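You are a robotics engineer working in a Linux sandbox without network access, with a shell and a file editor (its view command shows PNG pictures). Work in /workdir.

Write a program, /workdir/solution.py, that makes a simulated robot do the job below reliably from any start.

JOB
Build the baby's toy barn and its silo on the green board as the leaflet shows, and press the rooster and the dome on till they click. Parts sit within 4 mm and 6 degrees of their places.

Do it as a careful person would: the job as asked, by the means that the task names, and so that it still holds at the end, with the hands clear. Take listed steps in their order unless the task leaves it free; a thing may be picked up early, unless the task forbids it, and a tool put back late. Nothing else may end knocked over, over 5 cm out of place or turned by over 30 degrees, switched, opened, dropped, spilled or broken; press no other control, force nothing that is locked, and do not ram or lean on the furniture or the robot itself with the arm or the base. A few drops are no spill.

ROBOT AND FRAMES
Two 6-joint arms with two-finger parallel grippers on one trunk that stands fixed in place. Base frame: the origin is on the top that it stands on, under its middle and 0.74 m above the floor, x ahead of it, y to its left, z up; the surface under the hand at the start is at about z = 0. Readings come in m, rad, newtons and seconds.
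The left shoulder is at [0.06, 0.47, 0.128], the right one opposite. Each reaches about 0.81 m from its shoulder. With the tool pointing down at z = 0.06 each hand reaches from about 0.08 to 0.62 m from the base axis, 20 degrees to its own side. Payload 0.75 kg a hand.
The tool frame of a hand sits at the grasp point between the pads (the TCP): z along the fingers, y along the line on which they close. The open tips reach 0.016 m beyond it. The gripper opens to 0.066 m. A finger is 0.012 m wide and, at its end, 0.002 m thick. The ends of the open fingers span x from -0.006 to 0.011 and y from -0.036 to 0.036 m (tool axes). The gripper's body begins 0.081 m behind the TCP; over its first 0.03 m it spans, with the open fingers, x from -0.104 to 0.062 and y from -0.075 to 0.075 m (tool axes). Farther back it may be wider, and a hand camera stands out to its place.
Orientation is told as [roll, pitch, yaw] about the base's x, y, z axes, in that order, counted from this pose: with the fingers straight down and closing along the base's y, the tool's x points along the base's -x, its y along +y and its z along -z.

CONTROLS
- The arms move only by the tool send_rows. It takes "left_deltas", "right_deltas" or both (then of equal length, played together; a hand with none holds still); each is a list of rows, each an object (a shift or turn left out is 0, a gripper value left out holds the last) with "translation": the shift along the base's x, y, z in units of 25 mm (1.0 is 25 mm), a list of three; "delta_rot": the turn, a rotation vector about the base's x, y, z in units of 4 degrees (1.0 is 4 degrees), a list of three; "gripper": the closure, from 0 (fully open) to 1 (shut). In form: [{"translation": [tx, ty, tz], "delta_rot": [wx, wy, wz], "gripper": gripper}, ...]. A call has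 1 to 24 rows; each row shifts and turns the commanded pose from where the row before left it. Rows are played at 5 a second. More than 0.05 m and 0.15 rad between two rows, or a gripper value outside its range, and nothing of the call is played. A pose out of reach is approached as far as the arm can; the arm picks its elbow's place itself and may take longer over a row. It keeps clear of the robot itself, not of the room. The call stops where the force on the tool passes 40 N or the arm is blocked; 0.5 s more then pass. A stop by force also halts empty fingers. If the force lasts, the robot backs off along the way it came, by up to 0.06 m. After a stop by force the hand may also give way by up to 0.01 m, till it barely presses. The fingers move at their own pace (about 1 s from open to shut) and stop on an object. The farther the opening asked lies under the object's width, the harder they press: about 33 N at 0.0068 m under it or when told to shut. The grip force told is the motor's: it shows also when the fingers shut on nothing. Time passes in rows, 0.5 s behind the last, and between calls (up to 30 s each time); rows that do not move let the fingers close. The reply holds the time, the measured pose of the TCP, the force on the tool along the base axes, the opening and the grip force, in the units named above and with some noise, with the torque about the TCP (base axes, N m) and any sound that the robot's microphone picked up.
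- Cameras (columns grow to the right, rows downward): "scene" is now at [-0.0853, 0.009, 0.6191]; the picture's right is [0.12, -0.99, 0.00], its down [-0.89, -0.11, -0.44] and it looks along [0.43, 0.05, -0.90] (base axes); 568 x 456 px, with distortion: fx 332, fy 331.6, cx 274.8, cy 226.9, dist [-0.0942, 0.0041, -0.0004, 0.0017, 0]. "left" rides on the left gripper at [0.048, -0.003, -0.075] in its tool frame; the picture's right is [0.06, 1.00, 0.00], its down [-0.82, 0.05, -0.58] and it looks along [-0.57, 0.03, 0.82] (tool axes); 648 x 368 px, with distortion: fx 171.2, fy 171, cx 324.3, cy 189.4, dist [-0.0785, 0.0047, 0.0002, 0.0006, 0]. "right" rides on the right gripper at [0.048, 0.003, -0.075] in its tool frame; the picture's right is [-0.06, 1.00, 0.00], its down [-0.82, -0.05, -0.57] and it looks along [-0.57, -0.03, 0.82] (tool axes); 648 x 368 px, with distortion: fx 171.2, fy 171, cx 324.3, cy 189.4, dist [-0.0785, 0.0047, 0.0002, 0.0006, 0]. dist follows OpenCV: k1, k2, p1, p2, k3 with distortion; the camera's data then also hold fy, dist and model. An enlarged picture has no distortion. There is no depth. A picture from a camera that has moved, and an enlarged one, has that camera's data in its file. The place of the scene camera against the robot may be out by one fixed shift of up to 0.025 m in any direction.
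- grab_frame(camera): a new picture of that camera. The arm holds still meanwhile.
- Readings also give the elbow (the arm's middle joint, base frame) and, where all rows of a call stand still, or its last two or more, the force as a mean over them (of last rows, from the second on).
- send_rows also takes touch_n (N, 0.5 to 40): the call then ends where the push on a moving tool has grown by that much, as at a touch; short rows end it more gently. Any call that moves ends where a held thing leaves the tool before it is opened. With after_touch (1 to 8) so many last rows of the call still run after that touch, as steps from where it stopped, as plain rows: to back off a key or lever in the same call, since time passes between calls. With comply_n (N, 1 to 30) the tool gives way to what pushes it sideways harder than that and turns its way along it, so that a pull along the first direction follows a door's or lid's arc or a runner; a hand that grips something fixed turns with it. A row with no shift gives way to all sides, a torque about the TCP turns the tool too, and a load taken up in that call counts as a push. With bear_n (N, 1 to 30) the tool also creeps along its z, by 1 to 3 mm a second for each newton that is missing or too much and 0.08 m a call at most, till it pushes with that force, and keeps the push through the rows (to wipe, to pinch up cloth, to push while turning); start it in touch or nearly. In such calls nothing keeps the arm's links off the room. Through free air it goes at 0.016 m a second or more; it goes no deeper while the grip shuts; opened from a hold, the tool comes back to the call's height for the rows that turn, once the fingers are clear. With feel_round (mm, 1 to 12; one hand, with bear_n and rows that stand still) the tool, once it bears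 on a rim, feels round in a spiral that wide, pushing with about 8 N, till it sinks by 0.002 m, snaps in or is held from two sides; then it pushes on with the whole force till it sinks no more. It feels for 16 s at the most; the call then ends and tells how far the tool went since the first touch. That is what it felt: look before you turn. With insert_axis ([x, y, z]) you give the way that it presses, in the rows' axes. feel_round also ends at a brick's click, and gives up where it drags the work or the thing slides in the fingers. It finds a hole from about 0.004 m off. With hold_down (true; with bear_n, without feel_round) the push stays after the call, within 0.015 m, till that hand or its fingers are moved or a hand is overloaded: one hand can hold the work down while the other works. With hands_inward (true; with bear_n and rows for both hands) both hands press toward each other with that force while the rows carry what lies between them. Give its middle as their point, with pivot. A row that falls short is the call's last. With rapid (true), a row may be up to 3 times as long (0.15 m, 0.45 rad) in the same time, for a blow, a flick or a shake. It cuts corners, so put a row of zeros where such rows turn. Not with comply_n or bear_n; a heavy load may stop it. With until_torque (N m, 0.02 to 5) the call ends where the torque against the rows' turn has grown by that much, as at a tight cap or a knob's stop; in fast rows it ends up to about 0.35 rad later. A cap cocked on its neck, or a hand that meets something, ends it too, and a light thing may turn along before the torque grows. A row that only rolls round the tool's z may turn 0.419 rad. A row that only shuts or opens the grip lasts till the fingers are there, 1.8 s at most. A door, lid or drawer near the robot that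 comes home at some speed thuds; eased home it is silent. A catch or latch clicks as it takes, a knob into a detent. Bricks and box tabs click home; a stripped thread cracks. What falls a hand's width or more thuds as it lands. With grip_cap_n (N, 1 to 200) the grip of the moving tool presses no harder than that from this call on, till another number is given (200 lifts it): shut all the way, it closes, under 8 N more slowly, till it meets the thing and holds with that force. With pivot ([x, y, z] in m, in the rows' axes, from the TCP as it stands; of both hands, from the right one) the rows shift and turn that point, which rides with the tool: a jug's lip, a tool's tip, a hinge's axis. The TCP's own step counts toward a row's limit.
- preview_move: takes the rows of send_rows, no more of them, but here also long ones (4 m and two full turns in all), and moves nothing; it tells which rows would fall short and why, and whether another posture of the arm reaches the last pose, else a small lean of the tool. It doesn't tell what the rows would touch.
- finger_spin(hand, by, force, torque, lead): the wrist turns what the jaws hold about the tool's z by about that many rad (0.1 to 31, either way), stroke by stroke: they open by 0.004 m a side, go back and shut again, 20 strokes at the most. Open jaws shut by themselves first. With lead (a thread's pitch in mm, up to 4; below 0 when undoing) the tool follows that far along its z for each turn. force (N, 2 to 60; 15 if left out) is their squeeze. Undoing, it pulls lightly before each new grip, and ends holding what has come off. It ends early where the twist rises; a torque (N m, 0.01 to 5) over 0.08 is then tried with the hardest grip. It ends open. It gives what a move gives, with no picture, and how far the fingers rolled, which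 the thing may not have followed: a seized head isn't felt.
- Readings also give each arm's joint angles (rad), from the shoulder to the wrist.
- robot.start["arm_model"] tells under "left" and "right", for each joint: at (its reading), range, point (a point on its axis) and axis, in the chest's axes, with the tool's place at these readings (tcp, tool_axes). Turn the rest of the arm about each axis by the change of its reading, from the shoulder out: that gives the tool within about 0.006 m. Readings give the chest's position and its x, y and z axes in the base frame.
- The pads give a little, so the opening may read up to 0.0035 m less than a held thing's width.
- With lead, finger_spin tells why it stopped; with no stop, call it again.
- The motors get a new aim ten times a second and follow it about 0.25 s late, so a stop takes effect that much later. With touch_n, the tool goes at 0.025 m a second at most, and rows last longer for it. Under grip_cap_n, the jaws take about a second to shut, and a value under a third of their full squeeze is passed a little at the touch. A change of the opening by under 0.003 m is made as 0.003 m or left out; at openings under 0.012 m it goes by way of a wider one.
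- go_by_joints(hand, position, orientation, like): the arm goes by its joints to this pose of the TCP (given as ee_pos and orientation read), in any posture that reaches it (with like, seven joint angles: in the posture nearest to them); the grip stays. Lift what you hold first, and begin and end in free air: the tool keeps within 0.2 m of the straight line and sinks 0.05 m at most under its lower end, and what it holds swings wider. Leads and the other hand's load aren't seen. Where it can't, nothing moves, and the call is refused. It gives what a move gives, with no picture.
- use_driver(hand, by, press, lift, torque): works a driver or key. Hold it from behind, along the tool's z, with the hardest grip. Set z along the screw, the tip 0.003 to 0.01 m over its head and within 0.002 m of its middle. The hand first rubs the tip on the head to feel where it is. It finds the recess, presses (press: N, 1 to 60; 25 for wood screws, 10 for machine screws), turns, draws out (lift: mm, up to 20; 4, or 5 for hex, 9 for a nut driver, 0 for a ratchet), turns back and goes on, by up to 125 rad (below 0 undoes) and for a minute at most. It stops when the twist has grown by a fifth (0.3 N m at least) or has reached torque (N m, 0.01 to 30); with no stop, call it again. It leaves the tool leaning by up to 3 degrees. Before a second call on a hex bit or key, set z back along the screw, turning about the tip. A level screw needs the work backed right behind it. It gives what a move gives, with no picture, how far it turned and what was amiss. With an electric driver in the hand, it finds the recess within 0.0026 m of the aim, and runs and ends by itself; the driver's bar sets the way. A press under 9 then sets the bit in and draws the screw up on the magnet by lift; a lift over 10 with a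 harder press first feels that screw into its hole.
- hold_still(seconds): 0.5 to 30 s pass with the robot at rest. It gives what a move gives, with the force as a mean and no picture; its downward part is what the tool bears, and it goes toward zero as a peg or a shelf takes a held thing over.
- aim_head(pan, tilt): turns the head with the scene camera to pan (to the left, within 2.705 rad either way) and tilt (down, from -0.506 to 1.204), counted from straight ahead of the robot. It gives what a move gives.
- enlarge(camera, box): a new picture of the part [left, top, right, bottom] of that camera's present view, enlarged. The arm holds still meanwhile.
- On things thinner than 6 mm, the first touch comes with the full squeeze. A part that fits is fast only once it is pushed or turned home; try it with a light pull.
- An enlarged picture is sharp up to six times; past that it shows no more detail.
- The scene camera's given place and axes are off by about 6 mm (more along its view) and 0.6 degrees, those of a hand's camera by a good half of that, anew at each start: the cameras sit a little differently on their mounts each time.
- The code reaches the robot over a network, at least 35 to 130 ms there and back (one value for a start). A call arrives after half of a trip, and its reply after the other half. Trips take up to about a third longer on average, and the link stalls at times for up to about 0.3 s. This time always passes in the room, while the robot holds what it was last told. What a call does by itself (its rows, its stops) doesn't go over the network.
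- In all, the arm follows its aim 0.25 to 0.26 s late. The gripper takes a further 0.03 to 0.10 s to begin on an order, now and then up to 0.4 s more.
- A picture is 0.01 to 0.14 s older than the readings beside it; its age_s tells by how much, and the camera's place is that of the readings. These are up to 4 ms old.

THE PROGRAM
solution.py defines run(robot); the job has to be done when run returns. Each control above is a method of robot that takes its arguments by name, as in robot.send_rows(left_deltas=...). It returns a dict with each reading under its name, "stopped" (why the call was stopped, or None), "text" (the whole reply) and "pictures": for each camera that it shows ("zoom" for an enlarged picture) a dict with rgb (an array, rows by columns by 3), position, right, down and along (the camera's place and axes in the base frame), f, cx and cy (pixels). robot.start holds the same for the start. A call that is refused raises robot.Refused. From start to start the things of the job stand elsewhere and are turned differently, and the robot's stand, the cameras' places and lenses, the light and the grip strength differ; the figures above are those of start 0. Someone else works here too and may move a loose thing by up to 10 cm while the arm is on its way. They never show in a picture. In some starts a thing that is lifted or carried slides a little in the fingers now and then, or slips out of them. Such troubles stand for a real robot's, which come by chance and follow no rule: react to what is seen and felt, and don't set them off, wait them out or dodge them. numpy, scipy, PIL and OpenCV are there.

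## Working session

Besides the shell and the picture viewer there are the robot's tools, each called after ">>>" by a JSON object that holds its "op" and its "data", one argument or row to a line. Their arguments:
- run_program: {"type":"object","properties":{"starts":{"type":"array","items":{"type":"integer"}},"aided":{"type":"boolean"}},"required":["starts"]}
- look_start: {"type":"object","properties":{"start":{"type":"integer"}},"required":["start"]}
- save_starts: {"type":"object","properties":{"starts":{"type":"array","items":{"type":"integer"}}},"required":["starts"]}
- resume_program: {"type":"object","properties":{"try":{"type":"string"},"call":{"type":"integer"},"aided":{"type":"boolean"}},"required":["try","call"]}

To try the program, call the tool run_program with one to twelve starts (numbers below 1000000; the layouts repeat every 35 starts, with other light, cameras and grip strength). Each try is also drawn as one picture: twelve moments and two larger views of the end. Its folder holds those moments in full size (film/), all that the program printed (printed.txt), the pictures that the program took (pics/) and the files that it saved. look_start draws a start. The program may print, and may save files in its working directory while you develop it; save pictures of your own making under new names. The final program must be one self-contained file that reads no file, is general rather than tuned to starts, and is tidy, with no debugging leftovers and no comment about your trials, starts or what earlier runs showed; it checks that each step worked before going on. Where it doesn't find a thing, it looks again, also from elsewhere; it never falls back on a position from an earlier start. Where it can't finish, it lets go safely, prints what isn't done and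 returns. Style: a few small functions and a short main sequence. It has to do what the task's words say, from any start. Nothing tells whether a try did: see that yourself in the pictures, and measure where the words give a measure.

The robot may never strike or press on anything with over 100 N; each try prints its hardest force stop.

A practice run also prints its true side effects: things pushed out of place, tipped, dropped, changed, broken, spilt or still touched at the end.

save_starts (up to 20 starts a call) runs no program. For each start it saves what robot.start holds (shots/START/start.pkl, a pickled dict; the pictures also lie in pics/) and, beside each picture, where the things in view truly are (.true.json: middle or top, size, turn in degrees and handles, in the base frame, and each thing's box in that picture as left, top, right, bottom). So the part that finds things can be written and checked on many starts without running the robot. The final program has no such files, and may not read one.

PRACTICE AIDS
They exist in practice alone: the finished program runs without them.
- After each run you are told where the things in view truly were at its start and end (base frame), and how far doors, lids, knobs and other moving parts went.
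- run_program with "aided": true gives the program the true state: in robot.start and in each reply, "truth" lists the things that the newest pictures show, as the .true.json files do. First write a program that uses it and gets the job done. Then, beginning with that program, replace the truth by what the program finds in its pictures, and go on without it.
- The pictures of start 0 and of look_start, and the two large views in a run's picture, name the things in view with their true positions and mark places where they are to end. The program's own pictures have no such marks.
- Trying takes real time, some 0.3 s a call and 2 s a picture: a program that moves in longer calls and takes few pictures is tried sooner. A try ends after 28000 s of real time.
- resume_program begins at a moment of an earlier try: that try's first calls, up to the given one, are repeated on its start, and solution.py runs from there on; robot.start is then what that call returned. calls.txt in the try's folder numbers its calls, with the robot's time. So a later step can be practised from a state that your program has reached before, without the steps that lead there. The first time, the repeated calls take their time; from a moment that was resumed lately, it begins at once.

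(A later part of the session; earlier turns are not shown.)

```bash
cd /workdir; cat dev/p4_arm.py dev/p5_plan.py
```

```text
# ---------------------------------------------------------------- the arms

UPPER, CRANK, FORE, HAND = np.hypot(0.05955, 0.3), np.arctan2(0.05955, 0.3), 0.3, 0.19974
LIMITS = np.array([[-2.0, -1.75, CRANK + 0.15, -2.95, 0.2, -2.97], [2.0, 1.17, 3.03, 2.95, 2.14, 2.97]])
DOWN, SHOULDER, OPEN = pose(axes=np.diag([-1.0, 1, -1])), np.eye(6)[1], 66 * MM
HAND_BOXES = ((-36, -76, -116), (36, 76, -81)), ((-114, -26, -142), (-30, 26, -90)), ((-36, -38, -235), (36, 38, -110))


class Mishap(Exception):
    """A step went wrong."""


def links(q):
    """Elbow, wrist and tool pose, from the shoulder, at these joint angles."""
    q = np.moveaxis(q, -1, 0)
    waist = about(Z, q[0])
    elbow = UPPER * (waist @ about(Y, q[1] + CRANK))[..., :3, 2]
    fore = waist @ about(Y, q[1] + q[2])
    wrist = elbow + FORE * fore[..., :3, 2]
    axes = (fore @ about(Z, q[3]) @ about(Y, q[4]) @ about(Z, q[5]))[..., :3, :3]
    return elbow, wrist, pose(wrist + HAND * axes[..., 2], axes)


def angles(T):
    """The joint angles, elbow up, for tool poses from the shoulder; an arm that falls short is straight."""
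    x, y, z = np.moveaxis(T[..., :3, 3] - HAND * T[..., :3, 2], -1, 0)
    waist = np.arctan2(y, x)
    bend = np.arccos(np.clip((x * x + y * y + z * z - UPPER ** 2 - FORE ** 2) / (2 * UPPER * FORE), -1, 1))
    lean = np.arctan2(np.hypot(x, y), z) - np.arctan2(FORE * np.sin(bend), UPPER + FORE * np.cos(bend))
    M = about(Y, -lean - bend) @ about(Z, -waist) @ T
    return np.stack([waist, lean - CRANK, bend + CRANK, np.arctan2(M[..., 1, 2], M[..., 0, 2]),
                     np.arccos(np.clip(M[..., 2, 2], -1, 1)), np.arctan2(M[..., 2, 1], -M[..., 2, 0])], -1)


def loads(q):
    """Roughly the torque (N m) that the arm's own weight puts on each joint."""
    q = np.moveaxis(q, -1, 0)
    up, across = np.cos(q[1] + q[2]), np.sin(q[1] + q[2])
    wrist = 0.88 * (across * np.cos(q[4]) + up * np.cos(q[3]) * np.sin(q[4]))
    roll = -0.88 * across * np.sin(q[3]) * np.sin(q[4])
    pitch = 0.88 * (up * np.sin(q[4]) + across * np.cos(q[3]) * np.cos(q[4]))
    elbow = 3.75 * across + wrist
    return np.stack([0 * elbow, 6.15 * np.sin(q[1] + CRANK) + elbow, elbow, roll, pitch, 0 * elbow], -1)


def lag(q, ways):
    """By how much the command has to lead joints that move these ways (-1 to 1), for friction and weight."""
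    torques = loads(q)
    friction = [2.9, 0, 0, 2.2, 4.6, 3.3] + abs(torques) * [0, 2.8, 1.75, 0, 0, 0]
    return (ways * friction - torques * [0, 3.2, 1.9, 9, 6.5, 0]) / 1000


def hand_balls(*openings):
    """Balls (x, y, z, radius) that fill the gripper at each of these openings, in the tool's axes."""
    finger = [(x, 24, -62, 19) for x in (-8, 11)]
    for z in (15, 10, 4, -4, -14, -27, -42):
        share = (16 - z) / 61
        radius = 1 + 11 * share
        finger += [(x, 5 * share + radius, z, radius)
                   for x in np.linspace(-2.1 - 22 * share + radius, 7.8 + 14 * share - radius, 3)]
    finger = np.vstack([np.array(finger) * MM + [0, opening / 2, 0, 0] for opening in openings])
    body = [(x, y, -96, 21) for x in (-14, 14) for y in (-56, -28, 0, 28, 56)]
    body += [(0, 0, -128, 40), (0, 0, -165, 35), (-84, 0, -116, 32), (-48, 0, -120, 26), (50, 0, -80, 15)]
    return np.vstack([finger, finger * [1, -1, 1, 1], np.array(body) * MM])


def solid(*boxes):
    shape = Shape()
    for low, high in boxes:
        shape.block(box(low, high))
    return shape


def camera_pose(picture):
    axes = np.c_[picture["right"], picture["down"], picture["along"]]
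    return pose(picture["position"], Rotation.from_matrix(axes).as_matrix())


class Arm:
    """One arm: its readings, its command, and what has been learnt of where its hand truly is."""

    def __init__(self, robot, name):
        self.robot, self.name, self.side = robot, name, 1 if name == "left" else -1
        self.shoulder = pose((0.06, 0.47 * self.side, 0.128))
        self.home = np.array([0.15 * self.side, -0.6, 1.75, 0, 1.8, 0])
        self.hand = Frame(np.eye(4), shape=solid(*HAND_BOXES))
        self.fingers = [Frame(np.eye(4), self.hand, finger_shape(side)) for side in (1, -1)]
        self.forearm = Frame(np.eye(4), shape=solid(((-42, -36, -330), (42, 36, 35))))
        self.errors = np.zeros(20)      # of the base (6), the joints (6), their sag (2) and the tool (6)
        self.doubt = block_diag(spread((14, 14, 4), 0.3), 0.03 ** 2 * np.eye(6), 0.002 ** 2 * np.eye(2), spread(1.5, 0.6))
        self.held, self.command, self.heard, self.bias = None, None, "", np.zeros(6)
        self.read(robot.start)
        self.mount = inverse(self.shoulder @ links(self.joints)[2]) @ camera_pose(robot.start["pictures"][name])
        self.camera = Frame(self.mount.copy(), self.hand)

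    # -- where the hand is

    def base(self, errors):
        return moved(self.shoulder, errors[:6])

    def slack(self, q, errors):
        return errors[6:12] + (loads(q) - [0, 6, 3.5, 0, 0, 0]) * np.r_[0, errors[12:14], 0, 0, 0]

    def pose_at(self, q, errors=None):
        e = self.errors if errors is None else errors
        return self.base(e) @ links(q + self.slack(q, e))[2] @ moved(np.eye(4), e[14:])

    def joints_for(self, T):
        e = self.errors
        q = angles(inverse(self.base(e)) @ T @ inverse(moved(np.eye(4), e[14:])))
        return q - self.slack(q, e)

    def balls(self, q, *openings):
        """Balls that fill the arm at these joint angles: their middles and their radii."""
        elbow, wrist, tool = links(q + self.slack(q, self.errors))
        hand, shares = hand_balls(*openings), np.linspace(0, 1, 7)[:, None]
        middles = np.concatenate([carry(tool, hand[:, :3]), elbow[..., None, :] * shares[4:],
                                  elbow[..., None, :] * (1 - shares) + wrist[..., None, :] * shares], -2)
        return carry(self.base(self.errors), middles), np.r_[hand[:, 3], np.full(10, 42 * MM)]

    def note(self, told):
        """Takes in a reading of the tool's pose. The hand's place grows less sure as it travels."""
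        q = angles(inverse(self.shoulder) @ told)
        way = np.abs(q - getattr(self, "joints", q)).max()
        self.doubt[14:, 14:] += spread(0.6, 0.2) * min(way, 1)
        self.joints, self.hand.T = q, self.pose_at(q)
        self.forearm.T = pose(carry(self.hand.T, -HAND * Z)) @ about(Z, q[0]) @ about(Y, q[1] + q[2])

    def read(self, reply):
        axes = Rotation.from_euler("xyz", reply[self.name + "_orientation"]).as_matrix()
        self.note(pose(reply[self.name + "_ee_pos"], axes) @ DOWN)
        self.width, self.force = reply[self.name + "_width"], np.array(reply[self.name + "_contact_force"])
        self.heard += reply["text"]
        for side, finger in zip((1, -1), self.fingers):
            finger.T = pose(side * self.width / 2 * Y)

    def hand_doubt(self):
        """The uncertainty of the hand's pose, and how that pose follows the arm's errors."""
        T = self.pose_at(self.joints)
        slopes = np.array([gap(self.pose_at(self.joints, self.errors + 1e-5 * e), T) for e in np.eye(20)]).T * 1e5
        return slopes @ self.doubt @ slopes.T, slopes

    def learn(self, left):
        """Corrects the arm's errors by the hand's pose as it was fitted, with the uncertainty that is left."""
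        before, slopes = self.hand_doubt()
        gain = self.doubt @ slopes.T @ np.linalg.inv(before)
        self.errors = self.errors + gain @ gap(self.hand.T, self.pose_at(self.joints))
        self.doubt = self.doubt - gain @ (before - left) @ gain.T
        self.doubt[14:, 14:] += spread(0.3, 0.1)
        self.hand.T = self.pose_at(self.joints)

    # -- moving

    def sync(self):
        """Makes sure of the commanded pose, by giving it anew."""
        self.aim = self.joints + lag(self.joints, 0)
        self.command = self.shoulder @ links(self.aim)[2]
        turns = Rotation.from_matrix((self.command @ DOWN)[:3, :3]).as_euler("xyz")
        self.read(self.robot.go_by_joints(hand=self.name, position=list(self.command[:3, 3]), orientation=list(turns)))

    def send(self, aims, opening=None):
        """Commands these joint angles in turn, a row or as many as it takes for each."""
        rows = []
        for aim in aims:
            T = self.shoulder @ links(aim)[2]
            step = gap(T, self.command)
            count = 1 + int(max(np.linalg.norm(step[:3]) / 0.049, np.linalg.norm(step[3:]) / 0.149))
            step = step / count
            rows += [{"translation": list(step[:3] / 0.025), "delta_rot": list(step[3:] / (4 * DEG))}] * count
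            self.aim, self.command = aim, T
        if opening is not None:
            rows[0] = dict(rows[0], gripper=float(np.clip(1 - opening / OPEN, 0, 1)))
        for first in range(0, len(rows), 24):
            reply = self.robot.send_rows(**{self.name + "_deltas": rows[first:first + 24]})
            self.read(reply)
            if reply["stopped"]:
                self.sync()
                raise Mishap(f"the {self.name} arm was stopped: {reply['stopped']}")

    def follow(self, waypoints, pace, opening=None):
        """Goes through joint angles at about this many metres a row, easing in and out."""
        path = np.vstack([self.joints, waypoints])
        fine = np.concatenate([np.linspace(a, b, 8, endpoint=False) for a, b in zip(path, path[1:])] + [path[-1:]])
        poses = links(fine)[2]
        steps = np.array([gap(b, a) for a, b in zip(poses, poses[1:])])
        way = np.r_[0, np.cumsum(np.linalg.norm(steps.reshape(-1, 2, 3), axis=2).dot(np.diag([1, 0.27])).max(1))]
        count = int(way[-1] / pace) + 1
        marks = np.cumsum([0, 0.5] + [1] * (count - 1) + [0.35, 0.15])
        path = np.array([np.interp(marks / marks[-1] * way[-1], way, q) for q in fine.T]).T
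        ways = np.tanh((path[1:] - path[np.maximum(np.arange(len(path) - 1) - 2, 0)]) / 0.003)
        self.send(path[1:] + lag(path[1:], ways) + self.bias, opening)
        self.bias = 0.7 * self.bias + 0.4 * np.clip(path[-1] - self.joints, -0.015, 0.015)

    def slide(self, goal, pace=12 * MM, opening=None):
        """Moves the hand straight to a pose."""
        start = self.hand.T
        poses = np.array([moved(start, share * gap(goal, start)) for share in np.linspace(0.2, 1, 5)])
        self.follow(self.joints_for(poses), pace, opening)

    def settle(self, goal, frame, weights, tries=25):
        """Nudges the joints, a short pulse at a time, till a frame on the hand is near enough to a pose.

        The weights turn its step to that pose into misses, of which 1 is allowed.
        """
        for _ in range(tries):
            miss = weights @ gap(goal, frame.world)
            if abs(miss).max() < 1:
                return True
            ride = inverse(self.hand.T) @ frame.world
            slopes = weights @ np.array([gap(self.pose_at(self.joints + 1e-4 * e) @ ride, frame.world)
                                         for e in np.eye(6)]).T * 1e4
            step = np.linalg.solve(slopes.T @ slopes + np.diag([9, 9, 9, 4, 4, 2]) * 1e4, slopes.T @ miss)
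            q = self.joints + step
            pulse = lag(q, np.tanh(step / 0.0008)) + np.clip(0.7 * step, -0.006, 0.006)
            self.send(q + self.bias + [pulse, lag(q, 0)])
            self.bias += 0.3 * np.clip(q - self.joints, -0.01, 0.01)
        return False

    def arc(self, q, height):
        """The joint angles at which the shoulder alone has raised the hand by this much from q."""
        return q - SHOULDER * height / np.hypot(*links(q)[2][:2, 3])

    def sink(self, depth):
        """Lowers the hand by the shoulder alone, which leaves the other joints as they were set."""
        q, aim = self.joints, self.aim.copy()
        aim[1] = (q + lag(q, 1))[1] + self.bias[1]
        self.send([aim + self.arc(q, -share * depth) - q for share in (0.3, 0.7, 1, 1)])

    def grip(self, opening):
        self.send([self.aim] * 3, opening)


# ---------------------------------------------------------------- planning

BACK = 55 * MM                          # how far along the fingers a hand comes in and draws back
LIFTS = np.array([15, 30, 45]) * MM     # a part is lifted straight up through these heights
DETOUR = 2.0                            # how awkward it is in itself to change hands

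# One carry of a part: who takes it and how, whether it then changes hands, and the spot where it rests, if any.
Leg = namedtuple("Leg", "cost part arm grasp width passed spot")
price = attrgetter("cost")


def hold(x, z, facing, lean, depth):
    """The tool's pose on a part: the point (x, 0, z) lies between the pads, this far from the fingers' ends."""
    pad = pose(np.array([-2.5, 0, depth - 16]) * MM)
    return pose(np.array([x, 0, z]) * MM) @ about(Z, facing * DEG) @ about(Y, lean * DEG) @ DOWN @ pad


class Kind:
    """How a kind of part is handled."""

    def __init__(self, turns, entry, passes, patience, holds):
        self.turns = about(Z, np.arange(turns) * 2 * np.pi / turns)     # the turns that leave it as it was
        self.entry = entry * MM                                         # how far it slides into its place
        self.passes = passes                                            # whether it can go from hand to hand
        self.patience = patience                                        # past this cost it may rest on the table
        holds = list(holds)
        self.holds = np.array([hold(*h[:5]) for h in holds])
        self.widths = np.array([h[5] for h in holds]) * MM
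        self.costs = np.array([h[6] + (h[3] / 45) ** 2 for h in holds])


def wall_kind(half):
    spots = [0, 22, -22] + ([46, -46] if half > 50 else [])
    return Kind(2, 84, True, np.inf, ((x, 70, 0, lean, 13, 6, abs(x) / 25) for x in spots for lean in range(-72, 73, 12)))


LEANS = range(-60, 61, 12)
KINDS = {
    "post": Kind(4, 16, True, 20, ((0, z, 0, lean, 12, 20, (82 - z) / 25) for z in (82, 48) for lean in range(-96, 97, 12))),
    "window wall": wall_kind(64), "end wall": wall_kind(42), "door wall": wall_kind(64),
    "roof": Kind(2, 10, False, 3, ((0, 75, facing, lean, 8, 30, 0) for facing in (0, 90) for lean in LEANS)),
    "rooster": Kind(1, 11, True, 14, [(0, 27, facing, lean, 6, 5, 0) for facing in (0, 180) for lean in range(-84, 85, 12)] +
                    [(0, 6, facing, side * lean, 5, 18, -1) for facing in (90, -90) for side in (1, -1)
                     for lean in range(52, 125, 8)]),
    "drum": Kind(18, 110, False, 3, ((0, 34, 0, lean, 9, 50, 0) for lean in LEANS)),
    "dome": Kind(18, 14, False, 5, ((0, 8.5, 0, lean, 4.5, 52, 0) for lean in LEANS))}


def ajar(width):
    """How wide the fingers open for a part."""
    return min(width + 18 * MM, OPEN)


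def clearance(middles, radii, things):
    """The least room between each set of balls and the things."""
    room = np.full(middles.shape[:-1], 0.06)
    radii = np.broadcast_to(radii, room.shape)
    for thing in things:
        local = carry(inverse(thing.world), middles)
        corners = np.vstack(thing.shape.corners)
        near = ((local > corners.min(0) - 0.08) & (local < corners.max(0) + 0.08)).all(-1)
        for planes in thing.shape.blocks if near.any() else ():
            room[near] = np.minimum(room[near], (local[near] @ planes[:, :3].T + planes[:, 3]).max(1) - radii[near])
    return room.min(-1)


def between(first, second):
    """The least room between two sets of balls."""
    (a, r), (b, s) = first, second
    squares = (a * a).sum(-1)[..., None] + (b * b).sum(-1)[..., None, :] - 2 * a @ b.swapaxes(-1, -2)
    return (np.sqrt(np.maximum(squares, 0)) - r[:, None] - s).min((-1, -2))


def strain(arm, poses, width, things):
    """How awkward each series of tool poses is for an arm among things; infinite where it can't be done."""
    q = arm.joints_for(poses)
    spare = np.minimum(q - LIMITS[0], LIMITS[1] - q).min(-2)
    able = (spare.min(-1) > 0.03) & (np.ptp(q, axis=-2).max(-1) < 1)
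    result = np.full(able.shape, np.inf)
    if able.any():
        middles, radii = arm.balls(q[able], width, ajar(width))
        heights = middles[..., 2] - radii + np.where(radii < 5 * MM, 8 * MM, 0)
        room = np.minimum(clearance(middles, radii, things), heights.min(-1)).min(-1)
        tight = np.maximum(1 - spare[able] / [0.2, 0.2, 0.45, 0.5, 0.5, 0.25], 0)
        cost = 2 * (tight ** 2).sum(-1) + 4 * np.maximum(1 - room / (22 * MM), 0) ** 2
        result[able] = np.where(room > 3 * MM, cost, np.inf)
    return result


def visit(grasps, heights):
    """The tool poses of a visit to each grasp: along the fingers, and straight above it."""
    grasps = grasps[..., None, :, :]
    return np.concatenate([grasps @ pose(np.outer([-BACK, -BACK / 2, -BACK / 5, 0], Z)), raised(grasps, heights)], -3)


def free_holds(part):
    """Which holds leave the hand clear of the part itself."""
    kind, still = KINDS[part.name], [Frame(np.eye(4), shape=part.shape)]
    balls = [hand_balls(width + 5 * MM) for width in kind.widths]
    return np.array([clearance(carry(h, b[:, :3]), b[:, 3], still) > MM for h, b in zip(kind.holds, balls)])


def grasp_costs(arm, part, T, heights, things):
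    """For each hold of a part at this pose: how awkward its best turn is, and that turn."""
    kind = KINDS[part.name]
    costs = np.full((len(kind.holds), len(kind.turns)), np.inf)
    for width in set(kind.widths):
        chosen = (kind.widths == width) & free_holds(part)
        costs[chosen] = strain(arm, visit(T @ kind.turns @ kind.holds[chosen, None], heights), width, things)
    return costs.min(1) + kind.costs / 2, kind.turns[costs.argmin(1)]


def entry_depth(part, goal):
    """How far a part slides into this place."""
    return 0 if goal[2, 3] < 3 * MM else min(KINDS[part.name].entry, PEG_TOP - goal[2, 3] if part.name == "drum" else 1)


def entry_heights(part, goal):
    return np.linspace(0, entry_depth(part, goal) + 22 * MM, 6)[1:]


def meeting(giver, given, taker, taken, widths, things):
    """The best pose of a part in the air for it to pass from one hold to another: its awkwardness and the pose."""
    steps = pose(np.outer([-BACK, -BACK / 2, -BACK / 5, 0], Z))
    first, second = (hand_balls(ajar(width)) for width in widths)
    room = min(between((carry(a, first[:, :3]), first[:, 3]), (carry(b, second[:, :3]), second[:, 3])).min()
               for a, b in ((given @ steps, taken), (given, taken @ steps)))
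    if room < 7 * MM:
        return np.inf, None
    a, b = given[:3, 2], taken[:3, 2]
    facing = Rotation.align_vectors([-Z, taker.side * Y], [unit(a + b), unit(a - b)])[0].as_matrix()
    swings = Rotation.from_rotvec(RANDOM.normal(0, [0.25, 0.35, 0.35], (80, 3))).as_matrix()
    poses = pose(RANDOM.uniform([0.22, -0.15, 0.24], [0.42, 0.15, 0.38], (80, 3)), swings @ facing)
    poses = poses @ pose(-given[:3, 3])
    costs = sum(strain(arm, (poses @ grasp)[:, None] @ steps, width, things)
                for arm, grasp, width in zip((giver, taker), (given, taken), widths))
    costs += 1 - poses[:, 2, 2] / 2 + 4 * max(1 - room / (25 * MM), 0) ** 2
    for best in np.argsort(costs)[:6]:
        balls = [arm.balls(arm.joints_for(poses[best] @ grasp), 0) for arm, grasp in ((giver, given), (taker, taken))]
        if between(*balls) > 7 * MM:
            return costs[best], poses[best]
    return np.inf, None


def best_handover(part, giver, grasps, taker, goal, things):
    """Of the giver's grasps (cost, pose on the part, width), the best to pass the part on for its goal.

    Gives the whole cost, the grasp's number, the part's pose in the air, the taker's grasp and its width.
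    """
    kind = KINDS[part.name]
    places = grasp_costs(taker, part, goal, entry_heights(part, goal), things)[0]
    pairs = sorted((cost + places[j], i, j) for i, (cost, _, _) in enumerate(grasps) for j in range(len(places)))
    best, tried = (np.inf,), 0
    for cost, i, j in pairs:
        if cost + 0.5 >= best[0] or tried > 25:
            break
        for taken in kind.turns @ kind.holds[j]:
            if taken[:3, 2] @ grasps[i][1][:3, 2] < np.cos(50 * DEG):
                more, T = meeting(giver, grasps[i][1], taker, taken, (grasps[i][2], kind.widths[j]), things)
                tried += T is not None
                if cost + more < best[0]:
                    best = cost + more, i, T, taken, kind.widths[j]
    return best


def best_carry(arms, part, start, goal, things):
    """The best leg by which one hand carries a part from pose to pose."""
    kind, legs = KINDS[part.name], []
    for arm in arms:
        costs, turns = grasp_costs(arm, part, start, LIFTS, things)
        costs = costs + grasp_costs(arm, part, goal, entry_heights(part, goal), things)[0]
        i = costs.argmin()
        legs.append(Leg(costs[i], part, arm, turns[i] @ kind.holds[i], kind.widths[i], False, None))
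    return min(legs, key=price)


def best_leg(arms, part, goal, things):
    """The best leg to a goal, in one hand or from hand to hand."""
    kind, legs = KINDS[part.name], [best_carry(arms, part, part.world, goal, things)]
    for giver, taker in (arms, arms[::-1]) if kind.passes and legs[0].cost > DETOUR + 1 else ():
        costs, turns = grasp_costs(giver, part, part.world, LIFTS, things)
        grasps = list(zip(costs, turns @ kind.holds, kind.widths))
        cost, *way = best_handover(part, giver, grasps, taker, goal, things)
        if way:
            legs.append(Leg(cost + DETOUR, part, giver, *grasps[way[0]][1:], True, None))
    return min(legs, key=price)


def free_spots(part, things):
    """Poses on the table, clear of other things, those first that are near both arms."""
    spots = pose(RANDOM.uniform([0.08, -0.4, 0], [0.48, 0.3, 0], (400, 3))) @ about(Z, RANDOM.uniform(0, 7, 400))
    room = clearance(carry(spots, part.shape.edges[::20, :3]), 0, things)
    far = np.hypot(spots[:, 0, 3], abs(spots[:, 1, 3]) + 0.47)
    return [spots[i] for i in np.argsort(far - 3 * room) if room[i] > 30 * MM]


def best_way(arms, part, goal, things):
    """The best leg to a goal, or to a spot on the table from which the part is better taken there."""
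    kind, legs = KINDS[part.name], [best_leg(arms, part, goal, things)]
    for spot in free_spots(part, things)[:24:4] if legs[0].cost > kind.patience else ():
        more = DETOUR + best_carry(arms, part, spot, goal, things).cost
        if more < min(legs, key=price).cost:
            leg = best_leg(arms, part, spot, things)
            legs.append(leg._replace(cost=leg.cost + more, spot=spot))
    return min(legs, key=price)


def route(arm, goal, opening, things, other):
    """Joint angles by which an arm, with what it holds, keeps clear on its way to the goal."""
    load = carry(arm.held.T, arm.held.shape.edges[::7, :3]) if arm.held else np.zeros((1, 3))
    still = other.balls(other.joints, other.width)

    def room(q):
        middles, radii = arm.balls(q, opening, arm.width)
        middles = np.concatenate([middles, carry(arm.pose_at(q), load)], -2)
        radii = np.r_[radii, np.zeros(len(load))]
        return np.min([clearance(middles, radii, things), (middles[..., 2] - radii).min(-1),
                       between((middles, radii), still) - 10 * MM], axis=0)

    ends = np.array([arm.joints, goal])
    at_ends, best = room(ends), (-np.inf, None)
    for attempt in range(150):
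        vias = ends + RANDOM.normal(0, 0.004 * max(attempt - 8, 0), (2, 6))
        vias[:, 1] -= RANDOM.uniform(0, min(0.06 * attempt, 0.6), 2)
        path = np.vstack([ends[0], np.clip(vias, *LIMITS), goal])
        q = np.concatenate([np.linspace(a, b, int(abs(a - b).max() / 0.035) + 2) for a, b in zip(path, path[1:])])
        places = links(q)[2][:, None, :3, 3]
        wanted = (at_ends - 2 * MM + 0.2 * np.linalg.norm(places - places[[0, -1], 0], axis=-1)).min(1)
        spare = (room(q) - np.minimum(wanted, 35 * MM - attempt * 0.1 * MM)).min()
        best = max(best, (spare, path[1:]), key=lambda way: way[0])
        if spare >= 0:
            break
    if best[0] < -6 * MM:
        raise Mishap(f"the {arm.name} arm has no clear way")
    return best[1]
```

```bash
cd /workdir; cat dev/p6_bench.py dev/x_survey.py dev/x_debug.py dev/mk.sh
```

```text
# ---------------------------------------------------------------- seeing where things are

UPRIGHT, HEAD_TILT = [np.eye(4)], 0.95
COLOURS = {"leaflet": WHITE, "board": GREEN, "stand": RED, "holder": WHITE, "roof": GREY, "drum": BLUE, "dome": WHITE,
           "rooster": YELLOW, "post": WHITE, "window wall": RED, "end wall": RED, "door wall": RED}
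CONTENTS = {"stand": [(name, (0, y, 8)) for name, y in
                      (("door wall", -75), ("end wall", -25), ("end wall", 25), ("window wall", 75))],
            "holder": [("post", (0, y, 5)) for y in (-84, -28, 28, 84)]}
SIDES = {"rooster": (100, -100, 0), "post": (90, 0), "drum": (0, 90)}


class Unfinished(Exception):
    """The job can't be carried on."""


def resting_poses(root):
    """The ways in which a thing may lie on the table."""
    tipped = about(X, np.array(SIDES.get(root.name, [0])) * DEG)
    lowest = carry(tipped, np.vstack(root.shape.corners))[..., 2].min(1)
    yaws = about(Z, np.arange(0, 360 if root.name in ("stand", "rooster", "board", "leaflet") else 180, 10) * DEG)
    return [yaw @ T for T in raised(tipped, -lowest)
            for yaw in yaws[:1 if root.name in ("drum", "dome") and T[2, 2] > 0.9 else None]]


class Bench:
    """The robot and what it knows of the things before it."""

    def __init__(self, robot):
        self.robot, self.arms = robot, [Arm(robot, "left"), Arm(robot, "right")]
        self.level, self.head = np.eye(4), np.eye(4)        # the head camera's error, and its pose as told
        self.things, self.board = [Frame(np.eye(4), shape=fixtures_shape())], None

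    def other(self, arm):
        return self.arms[arm is self.arms[0]]

    def but(self, *parts):
        return [thing for thing in self.things if thing not in parts]

    def on(self, *frames):
        return [thing for thing in self.things if any(thing.rides_on(frame) for frame in frames)]

    def screens(self):
        """All that may hide a thing."""
        return self.things + [frame for arm in self.arms for frame in (arm.hand, arm.forearm, *arm.fingers)]

    # -- pictures

    def view(self, arm, points=None):
        """A picture by an arm's camera, or by the head's for None, enlarged round the points if they are in sight."""
        name = arm.name if arm else "scene"
        lens = self.robot.start["pictures"][name]
        size = np.array(lens["rgb"].shape[1::-1])
        low, high = np.zeros(2), size
        if points is not None:
            local = carry(inverse(arm.camera.world if arm else self.level @ self.head), points)
            slopes = local[:, :2] / np.maximum(local[:, 2:], 0.01)
            squares = np.minimum((slopes ** 2).sum(1, keepdims=True), 5)
            pixels = slopes * (1 + squares * (lens["dist"][0] + squares * lens["dist"][1])) * lens["f"]
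            pixels += [lens["cx"], lens["cy"]]
            low, high = np.maximum(pixels.min(0) - 7, 0), np.minimum(pixels.max(0) + 7, size)
            if (high - low).min() < 16:
                return None
            span = size * np.clip(((high - low) / size).max(), 1 / 6, 1)
            low = np.clip((low + high - span) / 2, 0, size - span)
            high = low + span
        picture = self.robot.enlarge(camera=name, box=[int(round(v)) for v in (*low, *high)])["pictures"]["zoom"]
        if arm:
            arm.note(camera_pose(picture) @ inverse(arm.mount))
            return View(picture, arm.camera)
        self.head = camera_pose(picture)
        return View(picture, Frame(self.level @ self.head))

    def turn_head(self, pan):
        self.robot.aim_head(pan=pan, tilt=HEAD_TILT)
        return self.view(None)

    def look(self, arm, loose, *patches):
        """Fits the hand, and the loose frames (frame: covariance), to pictures of these patches of points."""
        far = [view for view in [self.view(None, np.vstack(patches))] if view]
        near = [view for view in (self.view(arm, points) for points in patches) if view]
        views, screens, doubt = far + near, self.screens(), arm.hand_doubt()[0]
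        anchors = {frame: frame.T.copy() for frame in (arm.hand, *loose)}
        free = [frame for frame in loose if not frame.rides_on(arm.hand)]
        if free:
            search(far, self.on(free[0]), screens, free[0], loose[free[0]])
            search(near, self.on(*free), screens, arm.hand, doubt + spread(1 if far else 4, 0.2))
        for frame, prior in loose.items():
            search(views, self.on(frame), screens, frame, prior, rounds=5, tries=200)
        left = refine(views, self.on(*loose), screens, {arm.hand: doubt, **loose}, anchors)
        arm.learn(left[arm.hand])
        return views

    def shows(self, views, thing):
        """Whether the pictures bear out that a thing is where it is thought to be."""
        share, count = support(views, thing, self.screens())
        return share > 0.45 and count > 15

    # -- finding things

    def spot(self, root, wide, arm=None):
        """Looks for a thing, with what it carries, in a wide picture and then closely. Tells if it is there."""
        group, was = self.on(root), root.T
        members = [thing for thing in group if thing is not root] if root.name in CONTENTS else [root]
        known = [thing for thing in self.things[1:] if thing not in group and thing is not self.board]
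        recipe = root, members or [root], COLOURS[root.name] if members else WOOD, resting_poses(root), known
        prior, tried = spread((7, 7, 3 if self.board else 12), (0.6, 0.6, 6)), []
        for T in guesses(wide, *recipe):
            if len(tried) == 4 or any(np.linalg.norm(T[:3, 3] - place) < 0.06 for place in tried):
                continue
            tried.append(T[:3, 3])
            root.world = T
            points = np.vstack([thing.corners for thing in group])
            close, fits = self.view(arm, np.vstack([points + 0.015, points - 0.015])), []
            for T in guesses(close, *recipe)[:4] if close else ():
                root.world = T
                search([close], group, self.screens(), root, prior)
                refine([close], group, self.screens(), {root: prior})
                shares, counts = np.array([support([close], thing, self.screens()) for thing in group]).T
                fits.append((shares @ counts / (counts.sum() + 15), root.T))
            if fits and max(share for share, _ in fits) > 0.5:
                root.T = max(fits, key=lambda fit: fit[0])[1]
                return True
        root.T = was
        return False

    def discover(self, name, wide, arm=None):
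        """Adds one more thing of this name to those known, if the picture shows one."""
        root = Frame(np.eye(4), None, SHAPES[name], name)
        group = [root] + [Frame(pose(np.array(p) * MM), root, SHAPES[n], n) for n, p in CONTENTS.get(name, ())]
        self.things += group
        if self.spot(root, wide, arm):
            return root
        self.things = self.but(*group)
        return None

    def find_board(self):
        """Finds the board, and by it how the head camera stands over the table."""
        for pan in (0, 0.5, -0.5):
            self.board = self.board or self.discover("board", self.turn_head(pan))
        if not self.board:
            raise Unfinished("the board was not found")
        flat = pose(self.board.place * [1, 1, 0]) @ about(Z, heading(self.board.world))
        self.level, self.board.T = flat @ inverse(self.board.T), flat

    def survey(self, names):
        """Finds these things with the head camera, turning it as needed. Gives the names of those not found."""
        for pan in (0, -0.55, 0.55):
            wide = self.turn_head(pan)
            names = [name for name in names if not self.discover(name, wide)]
            if not names:
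                break
        self.turn_head(0)
        return names

    # -- moving about

    def travel(self, arm, q, opening=None):
        way = route(arm, q, arm.width if opening is None else opening, self.but(arm.held), self.other(arm))
        arm.follow(way, 36 * MM, opening)

    def go_home(self, arm):
        if abs(arm.joints - arm.home).max() > 0.1:
            self.travel(arm, arm.home)

    def viewpoints(self, arm, place, distance, count):
        """Joint angles, unlike each other, from which an arm's camera looks at a place."""
        yaws, leans = RANDOM.uniform([-np.pi, -0.3], [np.pi, 0.9], (150, 2)).T
        poses = pose(place) @ about(Z, yaws) @ about(Y, -leans) @ pose(distance * Z) @ DOWN
        poses = poses @ about(Y, 0.17) @ pose(-arm.mount[:3, 3])
        costs = strain(arm, poses[:, None], OPEN, self.things) + 20 * np.maximum(0.2 - poses[:, 2, 3], 0)
        q, chosen = arm.joints_for(poses), []
        for _ in range(count):
            best = np.argmin(costs + 0.2 * abs(q[:, 5]))
            if np.isfinite(costs[best]):
                chosen.append(q[best])
                costs = costs + 3 * np.exp(-((q - q[best]) ** 2).sum(1) / 0.6)
        return sorted(chosen, key=lambda joints: joints[5])

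    def calibrate(self, arm):
        """Learns how the camera sits on the hand, by the fingertips, and the arm's errors, by the board."""
        views, prior = [self.view(arm, carry(arm.hand.T, box((-8, -42, -14), (16, 42, 20)) * MM))], spread(4, 0.01)
        search(views, arm.fingers, [], arm.camera, prior)
        refine(views, arm.fingers, [], {arm.camera: prior})
        for q in self.viewpoints(arm, self.board.place, 0.32, 4):
            self.travel(arm, q)
            self.look(arm, {self.board: spread(0.5, 0.1)}, self.board.corners)
        self.go_home(arm)


def run(robot):
    bench = Bench(robot)
    for arm in bench.arms:
        arm.sync()
        arm.follow([arm.arc(arm.joints, 0.1), arm.home], 36 * MM, OPEN)
    bench.find_board()
    print('level',st(gap(bench.level@bench.head,bench.head)))
    print('missing',bench.survey(["leaflet", "stand", "holder", "roof", "drum", "drum", "dome", "rooster"]))
    for arm in bench.arms:
        bench.calibrate(arm)
        print('mount',st(gap(arm.camera.T,arm.mount)),'errors',arm.errors*1000,np.sqrt(np.diag(arm.doubt))*1000)


# ================================================================ development only
import pickle, time as _time
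np.set_printoptions(precision=1, suppress=True, linewidth=200)
def st(d): return np.r_[d[:3]/MM,d[3:]/DEG]
def overlay(view,things,others):
    im=view.rgb[...,::-1].copy()
    for t in traces_of([view],things,others):
        off,cl=t.offsets(3)
        for p,o,c in zip(t.pixels,off,cl):
            cv2.circle(im,(int(p[0]*16),int(p[1]*16)),12,(0,255,0) if c>0 and abs(o)<1.2 else (0,255,255) if c>0 else (255,0,255),-1,cv2.LINE_AA,4)
    return im
class Spy:
    def __init__(s,robot): s.r=robot; s.start=robot.start; s.Refused=robot.Refused; s.n=0; s.t=0; s.truth={}; s.pics=[]
    def __getattr__(s,name):
        def call(**k):
            r=getattr(s.r,name)(**k); s.n+=1; s.t=r.get('t',s.t); s.last=r
            if r.get('stopped'): print('  STOPPED',r['text'][:300].replace('\n',' | '))
            for line in r['text'].split('\n'):
                if 'sound' in line.lower() or 'hear' in line.lower() or 'click' in line.lower() or 'thud' in line.lower(): print('  SOUND',line)
            if 'truth' in r: s.truth=r['truth']
            if name=='enlarge': s.pics.append(r['pictures']['zoom'])
            return r
        return call
_n=[0]
def _frames(b):
    fs=b.screens()+[a.camera for a in b.arms]
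    return fs
_look=Bench.look
def look(self,arm,loose,*patches):
    before={f:f.T.copy() for f in (arm.hand,*loose)}; t0=_time.process_time(); self.robot.pics.clear()
    snap=pickle.dumps(dict(frames=[(f.name,f.T,_frames(self).index(f.parent) if f.parent else None) for f in _frames(self)],loose=[(_frames(self).index(f),c) for f,c in loose.items()],
        arms=[{k:v for k,v in a.__dict__.items() if isinstance(v,(np.ndarray,float))} for a in self.arms],arm=arm.name,level=self.level,head=self.head,patches=patches))
    views=_look(self,arm,loose,*patches); _n[0]+=1
    ims=[overlay(v,self.on(*loose),self.screens()) for v in views]
    if ims:
        h=max(i.shape[0] for i in ims); cv2.imwrite(f'L{_n[0]:03d}.jpg',np.hstack([np.pad(i,((0,h-i.shape[0]),(0,0),(0,0))) for i in ims]),[1,88])
    pickle.dump((snap,[dict(p,rgb=cv2.imencode('.jpg',p['rgb'],[1,96])[1]) for p in self.robot.pics]),open(f'L{_n[0]:03d}.pkl','wb'))
    s=f'L{_n[0]:03d} c{self.robot.n} t{self.robot.t:.0f} {arm.name[0]} cpu{_time.process_time()-t0:.1f} hand{st(gap(arm.hand.T,before[arm.hand]))}'
    for f in loose: s+=f' {f.name[:5]}{st(gap(f.T,before[f]))}'+'%.2f/%d'%support(views,f,self.screens())
    print(s.replace('  ',' ').replace('[ ','['),flush=True)
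    return views
Bench.look=look
NAME={'barn board':'board','corner post':'post','post holder':'holder','slotted stand':'stand','barn roof':'roof','rooster vane':'rooster','silo drum':'drum','silo dome':'dome','barn leaflet':'leaflet'}
_spot=Bench.spot
def spot(self,root,wide,arm=None):
    t0=_time.process_time(); self.robot.pics.clear(); ok=_spot(self,root,wide,arm); _n[0]+=1
    print(f'S{_n[0]:03d} c{self.robot.n}',root.name,ok,root.place*1000,'yaw %.1f'%(heading(root.world)/DEG),'pics',len(self.robot.pics),'cpu %.1f'%(_time.process_time()-t0),flush=True)
    if self.robot.pics:
        p=self.robot.pics[-1]; v=View(p,arm.camera if arm else Frame(self.level@camera_pose(p)))
        cv2.imwrite(f'S{_n[0]:03d}.jpg',overlay(v,self.on(root),self.screens()),[1,88])
    return ok
Bench.spot=spot
_run=run
def run(robot): _run(Spy(robot))
#!/bin/bash
# mk.sh [extra files]: solution.py = p*.py + extras
cd /workdir; cat dev/p[0-9]*.py "$@" > solution.py; python3 -m py_compile solution.py && wc -l solution.py
```

```bash
cd /workdir; ls runs/011_start29 runs/011_start29/pics | head -120; cat runs/011_start29/printed.txt | cut -c1-220 | head -70
```

```text
runs/011_start29:
L022.jpg
L022.pkl
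L023.jpg
L023.pkl
L024.jpg
L024.pkl
L025.jpg
L025.pkl
L026.jpg
L026.pkl
L027.jpg
L027.pkl
L028.jpg
L028.pkl
L029.jpg
L029.pkl
S001.jpg
S002.jpg
S003.jpg
S004.jpg
S005.jpg
S006.jpg
S007.jpg
S008.jpg
S009.jpg
S010.jpg
S011.jpg
S012.jpg
S013.jpg
S014.jpg
S015.jpg
S016.jpg
S017.jpg
S018.jpg
S019.jpg
S020.jpg
S021.jpg
calls.txt
film
film.png
pics
printed.txt
solution.py

runs/011_start29/pics:
000_left.json
000_left.png
000_right.json
000_right.png
000_scene.json
000_scene.png
007_zoom.json
007_zoom.png
008_zoom.json
008_zoom.png
009_zoom.json
009_zoom.png
011_zoom.json
011_zoom.png
013_zoom.json
013_zoom.png
014_zoom.json
014_zoom.png
016_zoom.json
016_zoom.png
017_zoom.json
017_zoom.png
018_zoom.json
018_zoom.png
019_zoom.json
019_zoom.png
020_zoom.json
020_zoom.png
021_zoom.json
021_zoom.png
022_zoom.json
022_zoom.png
023_zoom.json
023_zoom.png
025_zoom.json
025_zoom.png
026_zoom.json
026_zoom.png
027_zoom.json
027_zoom.png
028_zoom.json
028_zoom.png
029_zoom.json
029_zoom.png
030_zoom.json
030_zoom.png
031_zoom.json
031_zoom.png
032_zoom.json
032_zoom.png
033_zoom.json
033_zoom.png
034_zoom.json
034_zoom.png
035_zoom.json
035_zoom.png
036_zoom.json
036_zoom.png
037_zoom.json
037_zoom.png
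038_zoom.json
038_zoom.png
039_zoom.json
039_zoom.png
040_zoom.json
040_zoom.png
041_zoom.json
041_zoom.png
042_zoom.json
042_zoom.png
045_zoom.json
045_zoom.png
046_zoom.json
046_zoom.png
S001 c9 board False [0. 0. 0.] yaw 0.0 pics 3 cpu 0.3
S002 c12 board True [237.9 -20.9  33.5] yaw -89.5 pics 1 cpu 0.4
level [ -0.6  -3.  -33.5   0.3  -0.1   0. ]
S003 c18 leaflet False [0. 0. 0.] yaw 0.0 pics 4 cpu 0.2
S004 c22 stand False [0. 0. 0.] yaw 0.0 pics 4 cpu 0.9
S005 c26 holder False [0. 0. 0.] yaw 0.0 pics 4 cpu 0.9
S006 c30 roof False [0. 0. 0.] yaw 0.0 pics 4 cpu 0.4
S007 c32 drum False [0. 0. 0.] yaw 0.0 pics 2 cpu 0.2
S008 c34 drum False [0. 0. 0.] yaw 0.0 pics 2 cpu 0.2
S009 c38 dome False [0. 0. 0.] yaw 0.0 pics 4 cpu 0.2
S010 c39 rooster False [0. 0. 0.] yaw 0.0 pics 1 cpu 0.3
S011 c45 leaflet False [0. 0. 0.] yaw 0.0 pics 4 cpu 0.4
S012 c49 stand False [0. 0. 0.] yaw 0.0 pics 4 cpu 0.9
S013 c53 holder False [0. 0. 0.] yaw 0.0 pics 4 cpu 3.7
S014 c54 roof True [ 383.2 -313.6   -4.8] yaw 90.2 pics 1 cpu 0.8
S015 c55 drum True [385.4 -60.2  -6.9] yaw -0.5 pics 1 cpu 0.3
S016 c56 drum True [ 131.5 -218.4   -6. ] yaw 1.2 pics 1 cpu 0.3
S017 c57 dome True [ 185.8 -322.9   -4.3] yaw 1.0 pics 1 cpu 0.1
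S018 c58 rooster True [ 495.9 -240.     4.6] yaw 91.4 pics 1 cpu 0.5
S019 c63 leaflet True [639.4 617.7   1.5] yaw 0.3 pics 3 cpu 0.7
S020 c64 stand True [312.6 225.2  -3.7] yaw -85.2 pics 1 cpu 1.3
S021 c65 holder True [357.6 368.6  -5.9] yaw 96.2 pics 1 cpu 1.3
missing []
L022 c71 t42 l cpu0.3 hand[-4.1 -13.9 -1.  -1.8 -0.2 -0.7] board[0. 0. 0. 0. 0. 0.]0.99/521
L023 c74 t46 l cpu0.3 hand[-1.  1.4 -1. -0. -0.6 0. ] board[0. -0.1 0.1 0.  0.  0. ]0.96/414
L024 c77 t49 l cpu0.2 hand[-1.1 -1. -0.6 0.1 -0.1 -0. ] board[0. -0. 0. 0. -0. -0.]0.94/523
L025 c80 t53 l cpu0.2 hand[-0.7 -0.6 -0.1 -0.1 -0.3 0. ] board[0.  0.1 0.  0.  0. -0. ]0.98/477
mount [-3.9 -0.4  2.5  0.   0.  -0. ] errors [ -5.7  -6.   -1.8  -0.8   1.5   0.    0.5   2.1  -3.6   2.4 -33.7   3.6  -0.2  -0.    0.9  -0.4   0.5  -1.4   1.3   0. ] [ 3.   2.2  2.3  4.5  3.3  5.2  8.1  8.6  8.   2.7  5
L026 c86 t66 r cpu0.3 hand[0.7 -8.6 1.3 0.9 3.1 -1.3] board[-0. 0. -0. -0. -0. 0.]0.91/523
L027 c89 t70 r cpu0.3 hand[-0.8 0.6 -0.5 -0.8 0.5 -0.2] board[0. -0. -0. 0. -0. 0.]1.00/459
L028 c92 t73 r cpu0.3 hand[-2. -1.1 -1.  0.2 -0.2 -0.2] board[0.  0.1 0.1 -0.  0.  0. ]0.97/553
L029 c95 t77 r cpu0.3 hand[1.2 -0.5 -0.2 0.3 0.2 0.1] board[0. 0. -0. -0. 0. -0.]1.00/516
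mount [ 3.3  1.9  2.  -0.   0.   0. ] errors [  5.9  -9.8  -1.    1.4  -1.5  -0.4 -12.5   9.9 -10.6  58.3  23.9  16.4  -0.3  -0.    0.4  -0.1   0.2   7.7   3.3   1.1] [ 2.9  1.9  2.3  4.4  3.3  5.2  7.8  8.3  8.8  3.   5
```

```bash
cd /workdir; cat dev/lib.py dev/mont.py; ls shots/29; cat shots/29/*scene*.true.json 2>/dev/null | head -50; ls shots/29/pics
```

```text
import glob,pickle,json,sys,time
for _f in sorted(glob.glob('/workdir/dev/p[0-9]*.py')): exec(compile(open(_f).read(),_f,'exec'))
np.set_printoptions(precision=2,suppress=True,linewidth=200)
sys.path.insert(0,'/workdir/dev')
from mont import mont
def campose(p):
    A=np.c_[p['right'],p['down'],p['along']]; u,_,vt=np.linalg.svd(A); return pose(p['position'],u@vt)
def undist(p,f=None):
    if 'dist' not in p: return p
    K=np.array([[p['f'],0,p['cx']],[0,p['fy'],p['cy']],[0,0,1]]); K2=K.copy(); K2[1,1]=p['f']
    q=dict(p); q['rgb']=cv2.undistort(p['rgb'],K,np.array(p['dist']),None,K2); del q['dist']; return q
def loadpic(path):
    p=json.load(open(path+'.json')); p['rgb']=cv2.imread(path+'.png')[...,::-1].copy(); return p
def overlay(view,things,others,scale=1.5):
    im=cv2.resize(view.rgb[...,::-1],None,fx=scale,fy=scale,interpolation=cv2.INTER_CUBIC)
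    for t in traces_of([view],things,others):
        off,cl=t.offsets(3)
        for p,o,c in zip(t.pixels,off,cl):
            q=((p+0.5)*scale-0.5)*16
            cv2.circle(im,(int(q[0]),int(q[1])),14,(0,255,0) if c>0 and abs(o)<1.2 else (0,255,255) if c>0 else (255,0,255),-1,cv2.LINE_AA,4)
    return im
def st(d): return np.r_[d[:3]/MM,d[3:]/DEG]
def truth_of(start):
    th={}
    for c in ['scene','left','right']:
        for t in json.load(open(f'/workdir/shots/{start%35}/pics/000_{c}.true.json'))['things']: th[(t['name'],tuple(t['centre']))]=t
    return list(th.values())
NAME={'barn board':'board','corner post':'post','post holder':'holder','slotted stand':'stand','barn roof':'roof','rooster vane':'rooster','silo drum':'drum','silo dome':'dome'}
def true_frames(tr):
    out=[]
    for t in tr:
        n=NAME.get(t['name'],t['name'])
        if n not in SHAPES: continue
        T=pose(t['centre'])@turn(t['yaw']*DEG*Z)@turn(t['tilt']*DEG*X)@pose((0.0015 if n=='rooster' else 0,0,-t['size'][2]/2))
        if not t['tilt']: T[2,3]=t['foot_top_z'][0]
        out.append(Frame(T,None,SHAPES[n],n))
    return out
import sys,cv2,numpy as np
def mont(files,out,cols=3,w=640):
    L=[]
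    for f in files:
        im=cv2.imread(f) if isinstance(f,str) else f
        im=cv2.resize(im,(w,int(im.shape[0]*w/im.shape[1])),interpolation=cv2.INTER_AREA if im.shape[1]>w else cv2.INTER_CUBIC)
        if isinstance(f,str): cv2.putText(im,f.split('/')[-1][:-4],(3,14),0,0.5,(0,255,255),1)
        L.append(im)
    rows=[]
    for i in range(0,len(L),cols):
        R=L[i:i+cols]; h=max(x.shape[0] for x in R)
        R=[np.pad(x,((0,h-x.shape[0]),(0,0),(0,0))) for x in R]+[np.zeros((h,w,3),np.uint8)]*(cols-len(R))
        rows.append(np.hstack(R))
    cv2.imwrite(out,np.vstack(rows))
if __name__=='__main__':
    mont(sys.argv[3:],'/workdir/view/a.jpg',int(sys.argv[1]),int(sys.argv[2]))
pics
start.pkl
000_left.json
000_left.png
000_left.true.json
000_right.json
000_right.png
000_right.true.json
000_scene.json
000_scene.png
000_scene.true.json
```

```bash
cd /workdir; cat runs/011_start29/calls.txt | head -20 | cut -c1-200; for n in 007 008 011 013 014; do python3 -c "
import json;p=json.load(open('runs/011_start29/pics/${n}_zoom.json'));print('$n',{k:p[k] for k in p if k in('position','along','right','f','cx','cy','age_s')})"; done; python3 dev/mont.py 3 500 runs/011_start29/pics/0{07,08,11,13,14,17}_zoom.png runs/011_start29/S00{1,4,6}.jpg
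```

```text
1 0.8 s go_by_joints
2 4.6 s send_rows
3 5.4 s go_by_joints
4 9.0 s send_rows
5 10.1 s aim_head
6 10.2 s enlarge
7 10.4 s enlarge
8 10.6 s enlarge
9 10.7 s enlarge
10 12.2 s aim_head
11 12.3 s enlarge
12 12.5 s enlarge
13 14.3 s aim_head
14 14.4 s enlarge
15 14.5 s enlarge
16 14.7 s enlarge
17 14.8 s enlarge
18 14.9 s enlarge
19 15.1 s enlarge
20 15.4 s enlarge
007 {'position': [-0.0692, -0.0001, 0.6333], 'right': [-0.0016, -1.0, 0.0], 'along': [0.5827, -0.0009, -0.8127], 'f': 282.4, 'cx': 275.0, 'cy': 224.7, 'age_s': 0.135}
008 {'position': [-0.0692, -0.0001, 0.6333], 'right': [-0.0016, -1.0, 0.0], 'along': [0.5828, -0.0009, -0.8126], 'f': 1032.1, 'cx': 251.7, 'cy': 58.9, 'age_s': 0.12}
011 {'position': [-0.0692, -0.0001, 0.6333], 'right': [-0.0016, -1.0, 0.0], 'along': [0.5828, -0.0009, -0.8126], 'f': 899.4, 'cx': 172.7, 'cy': 120.9, 'age_s': 0.115}
013 {'position': [-0.0803, 0.0435, 0.6333], 'right': [0.4789, -0.8779, 0.0], 'along': [0.5116, 0.2791, -0.8126], 'f': 282.4, 'cx': 275.0, 'cy': 224.7, 'age_s': 0.138}
014 {'position': [-0.0803, 0.0435, 0.6333], 'right': [0.4789, -0.8779, 0.0], 'along': [0.5116, 0.2791, -0.8126], 'f': 826.8, 'cx': -2.3, 'cy': 9.9, 'age_s': 0.131}
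```

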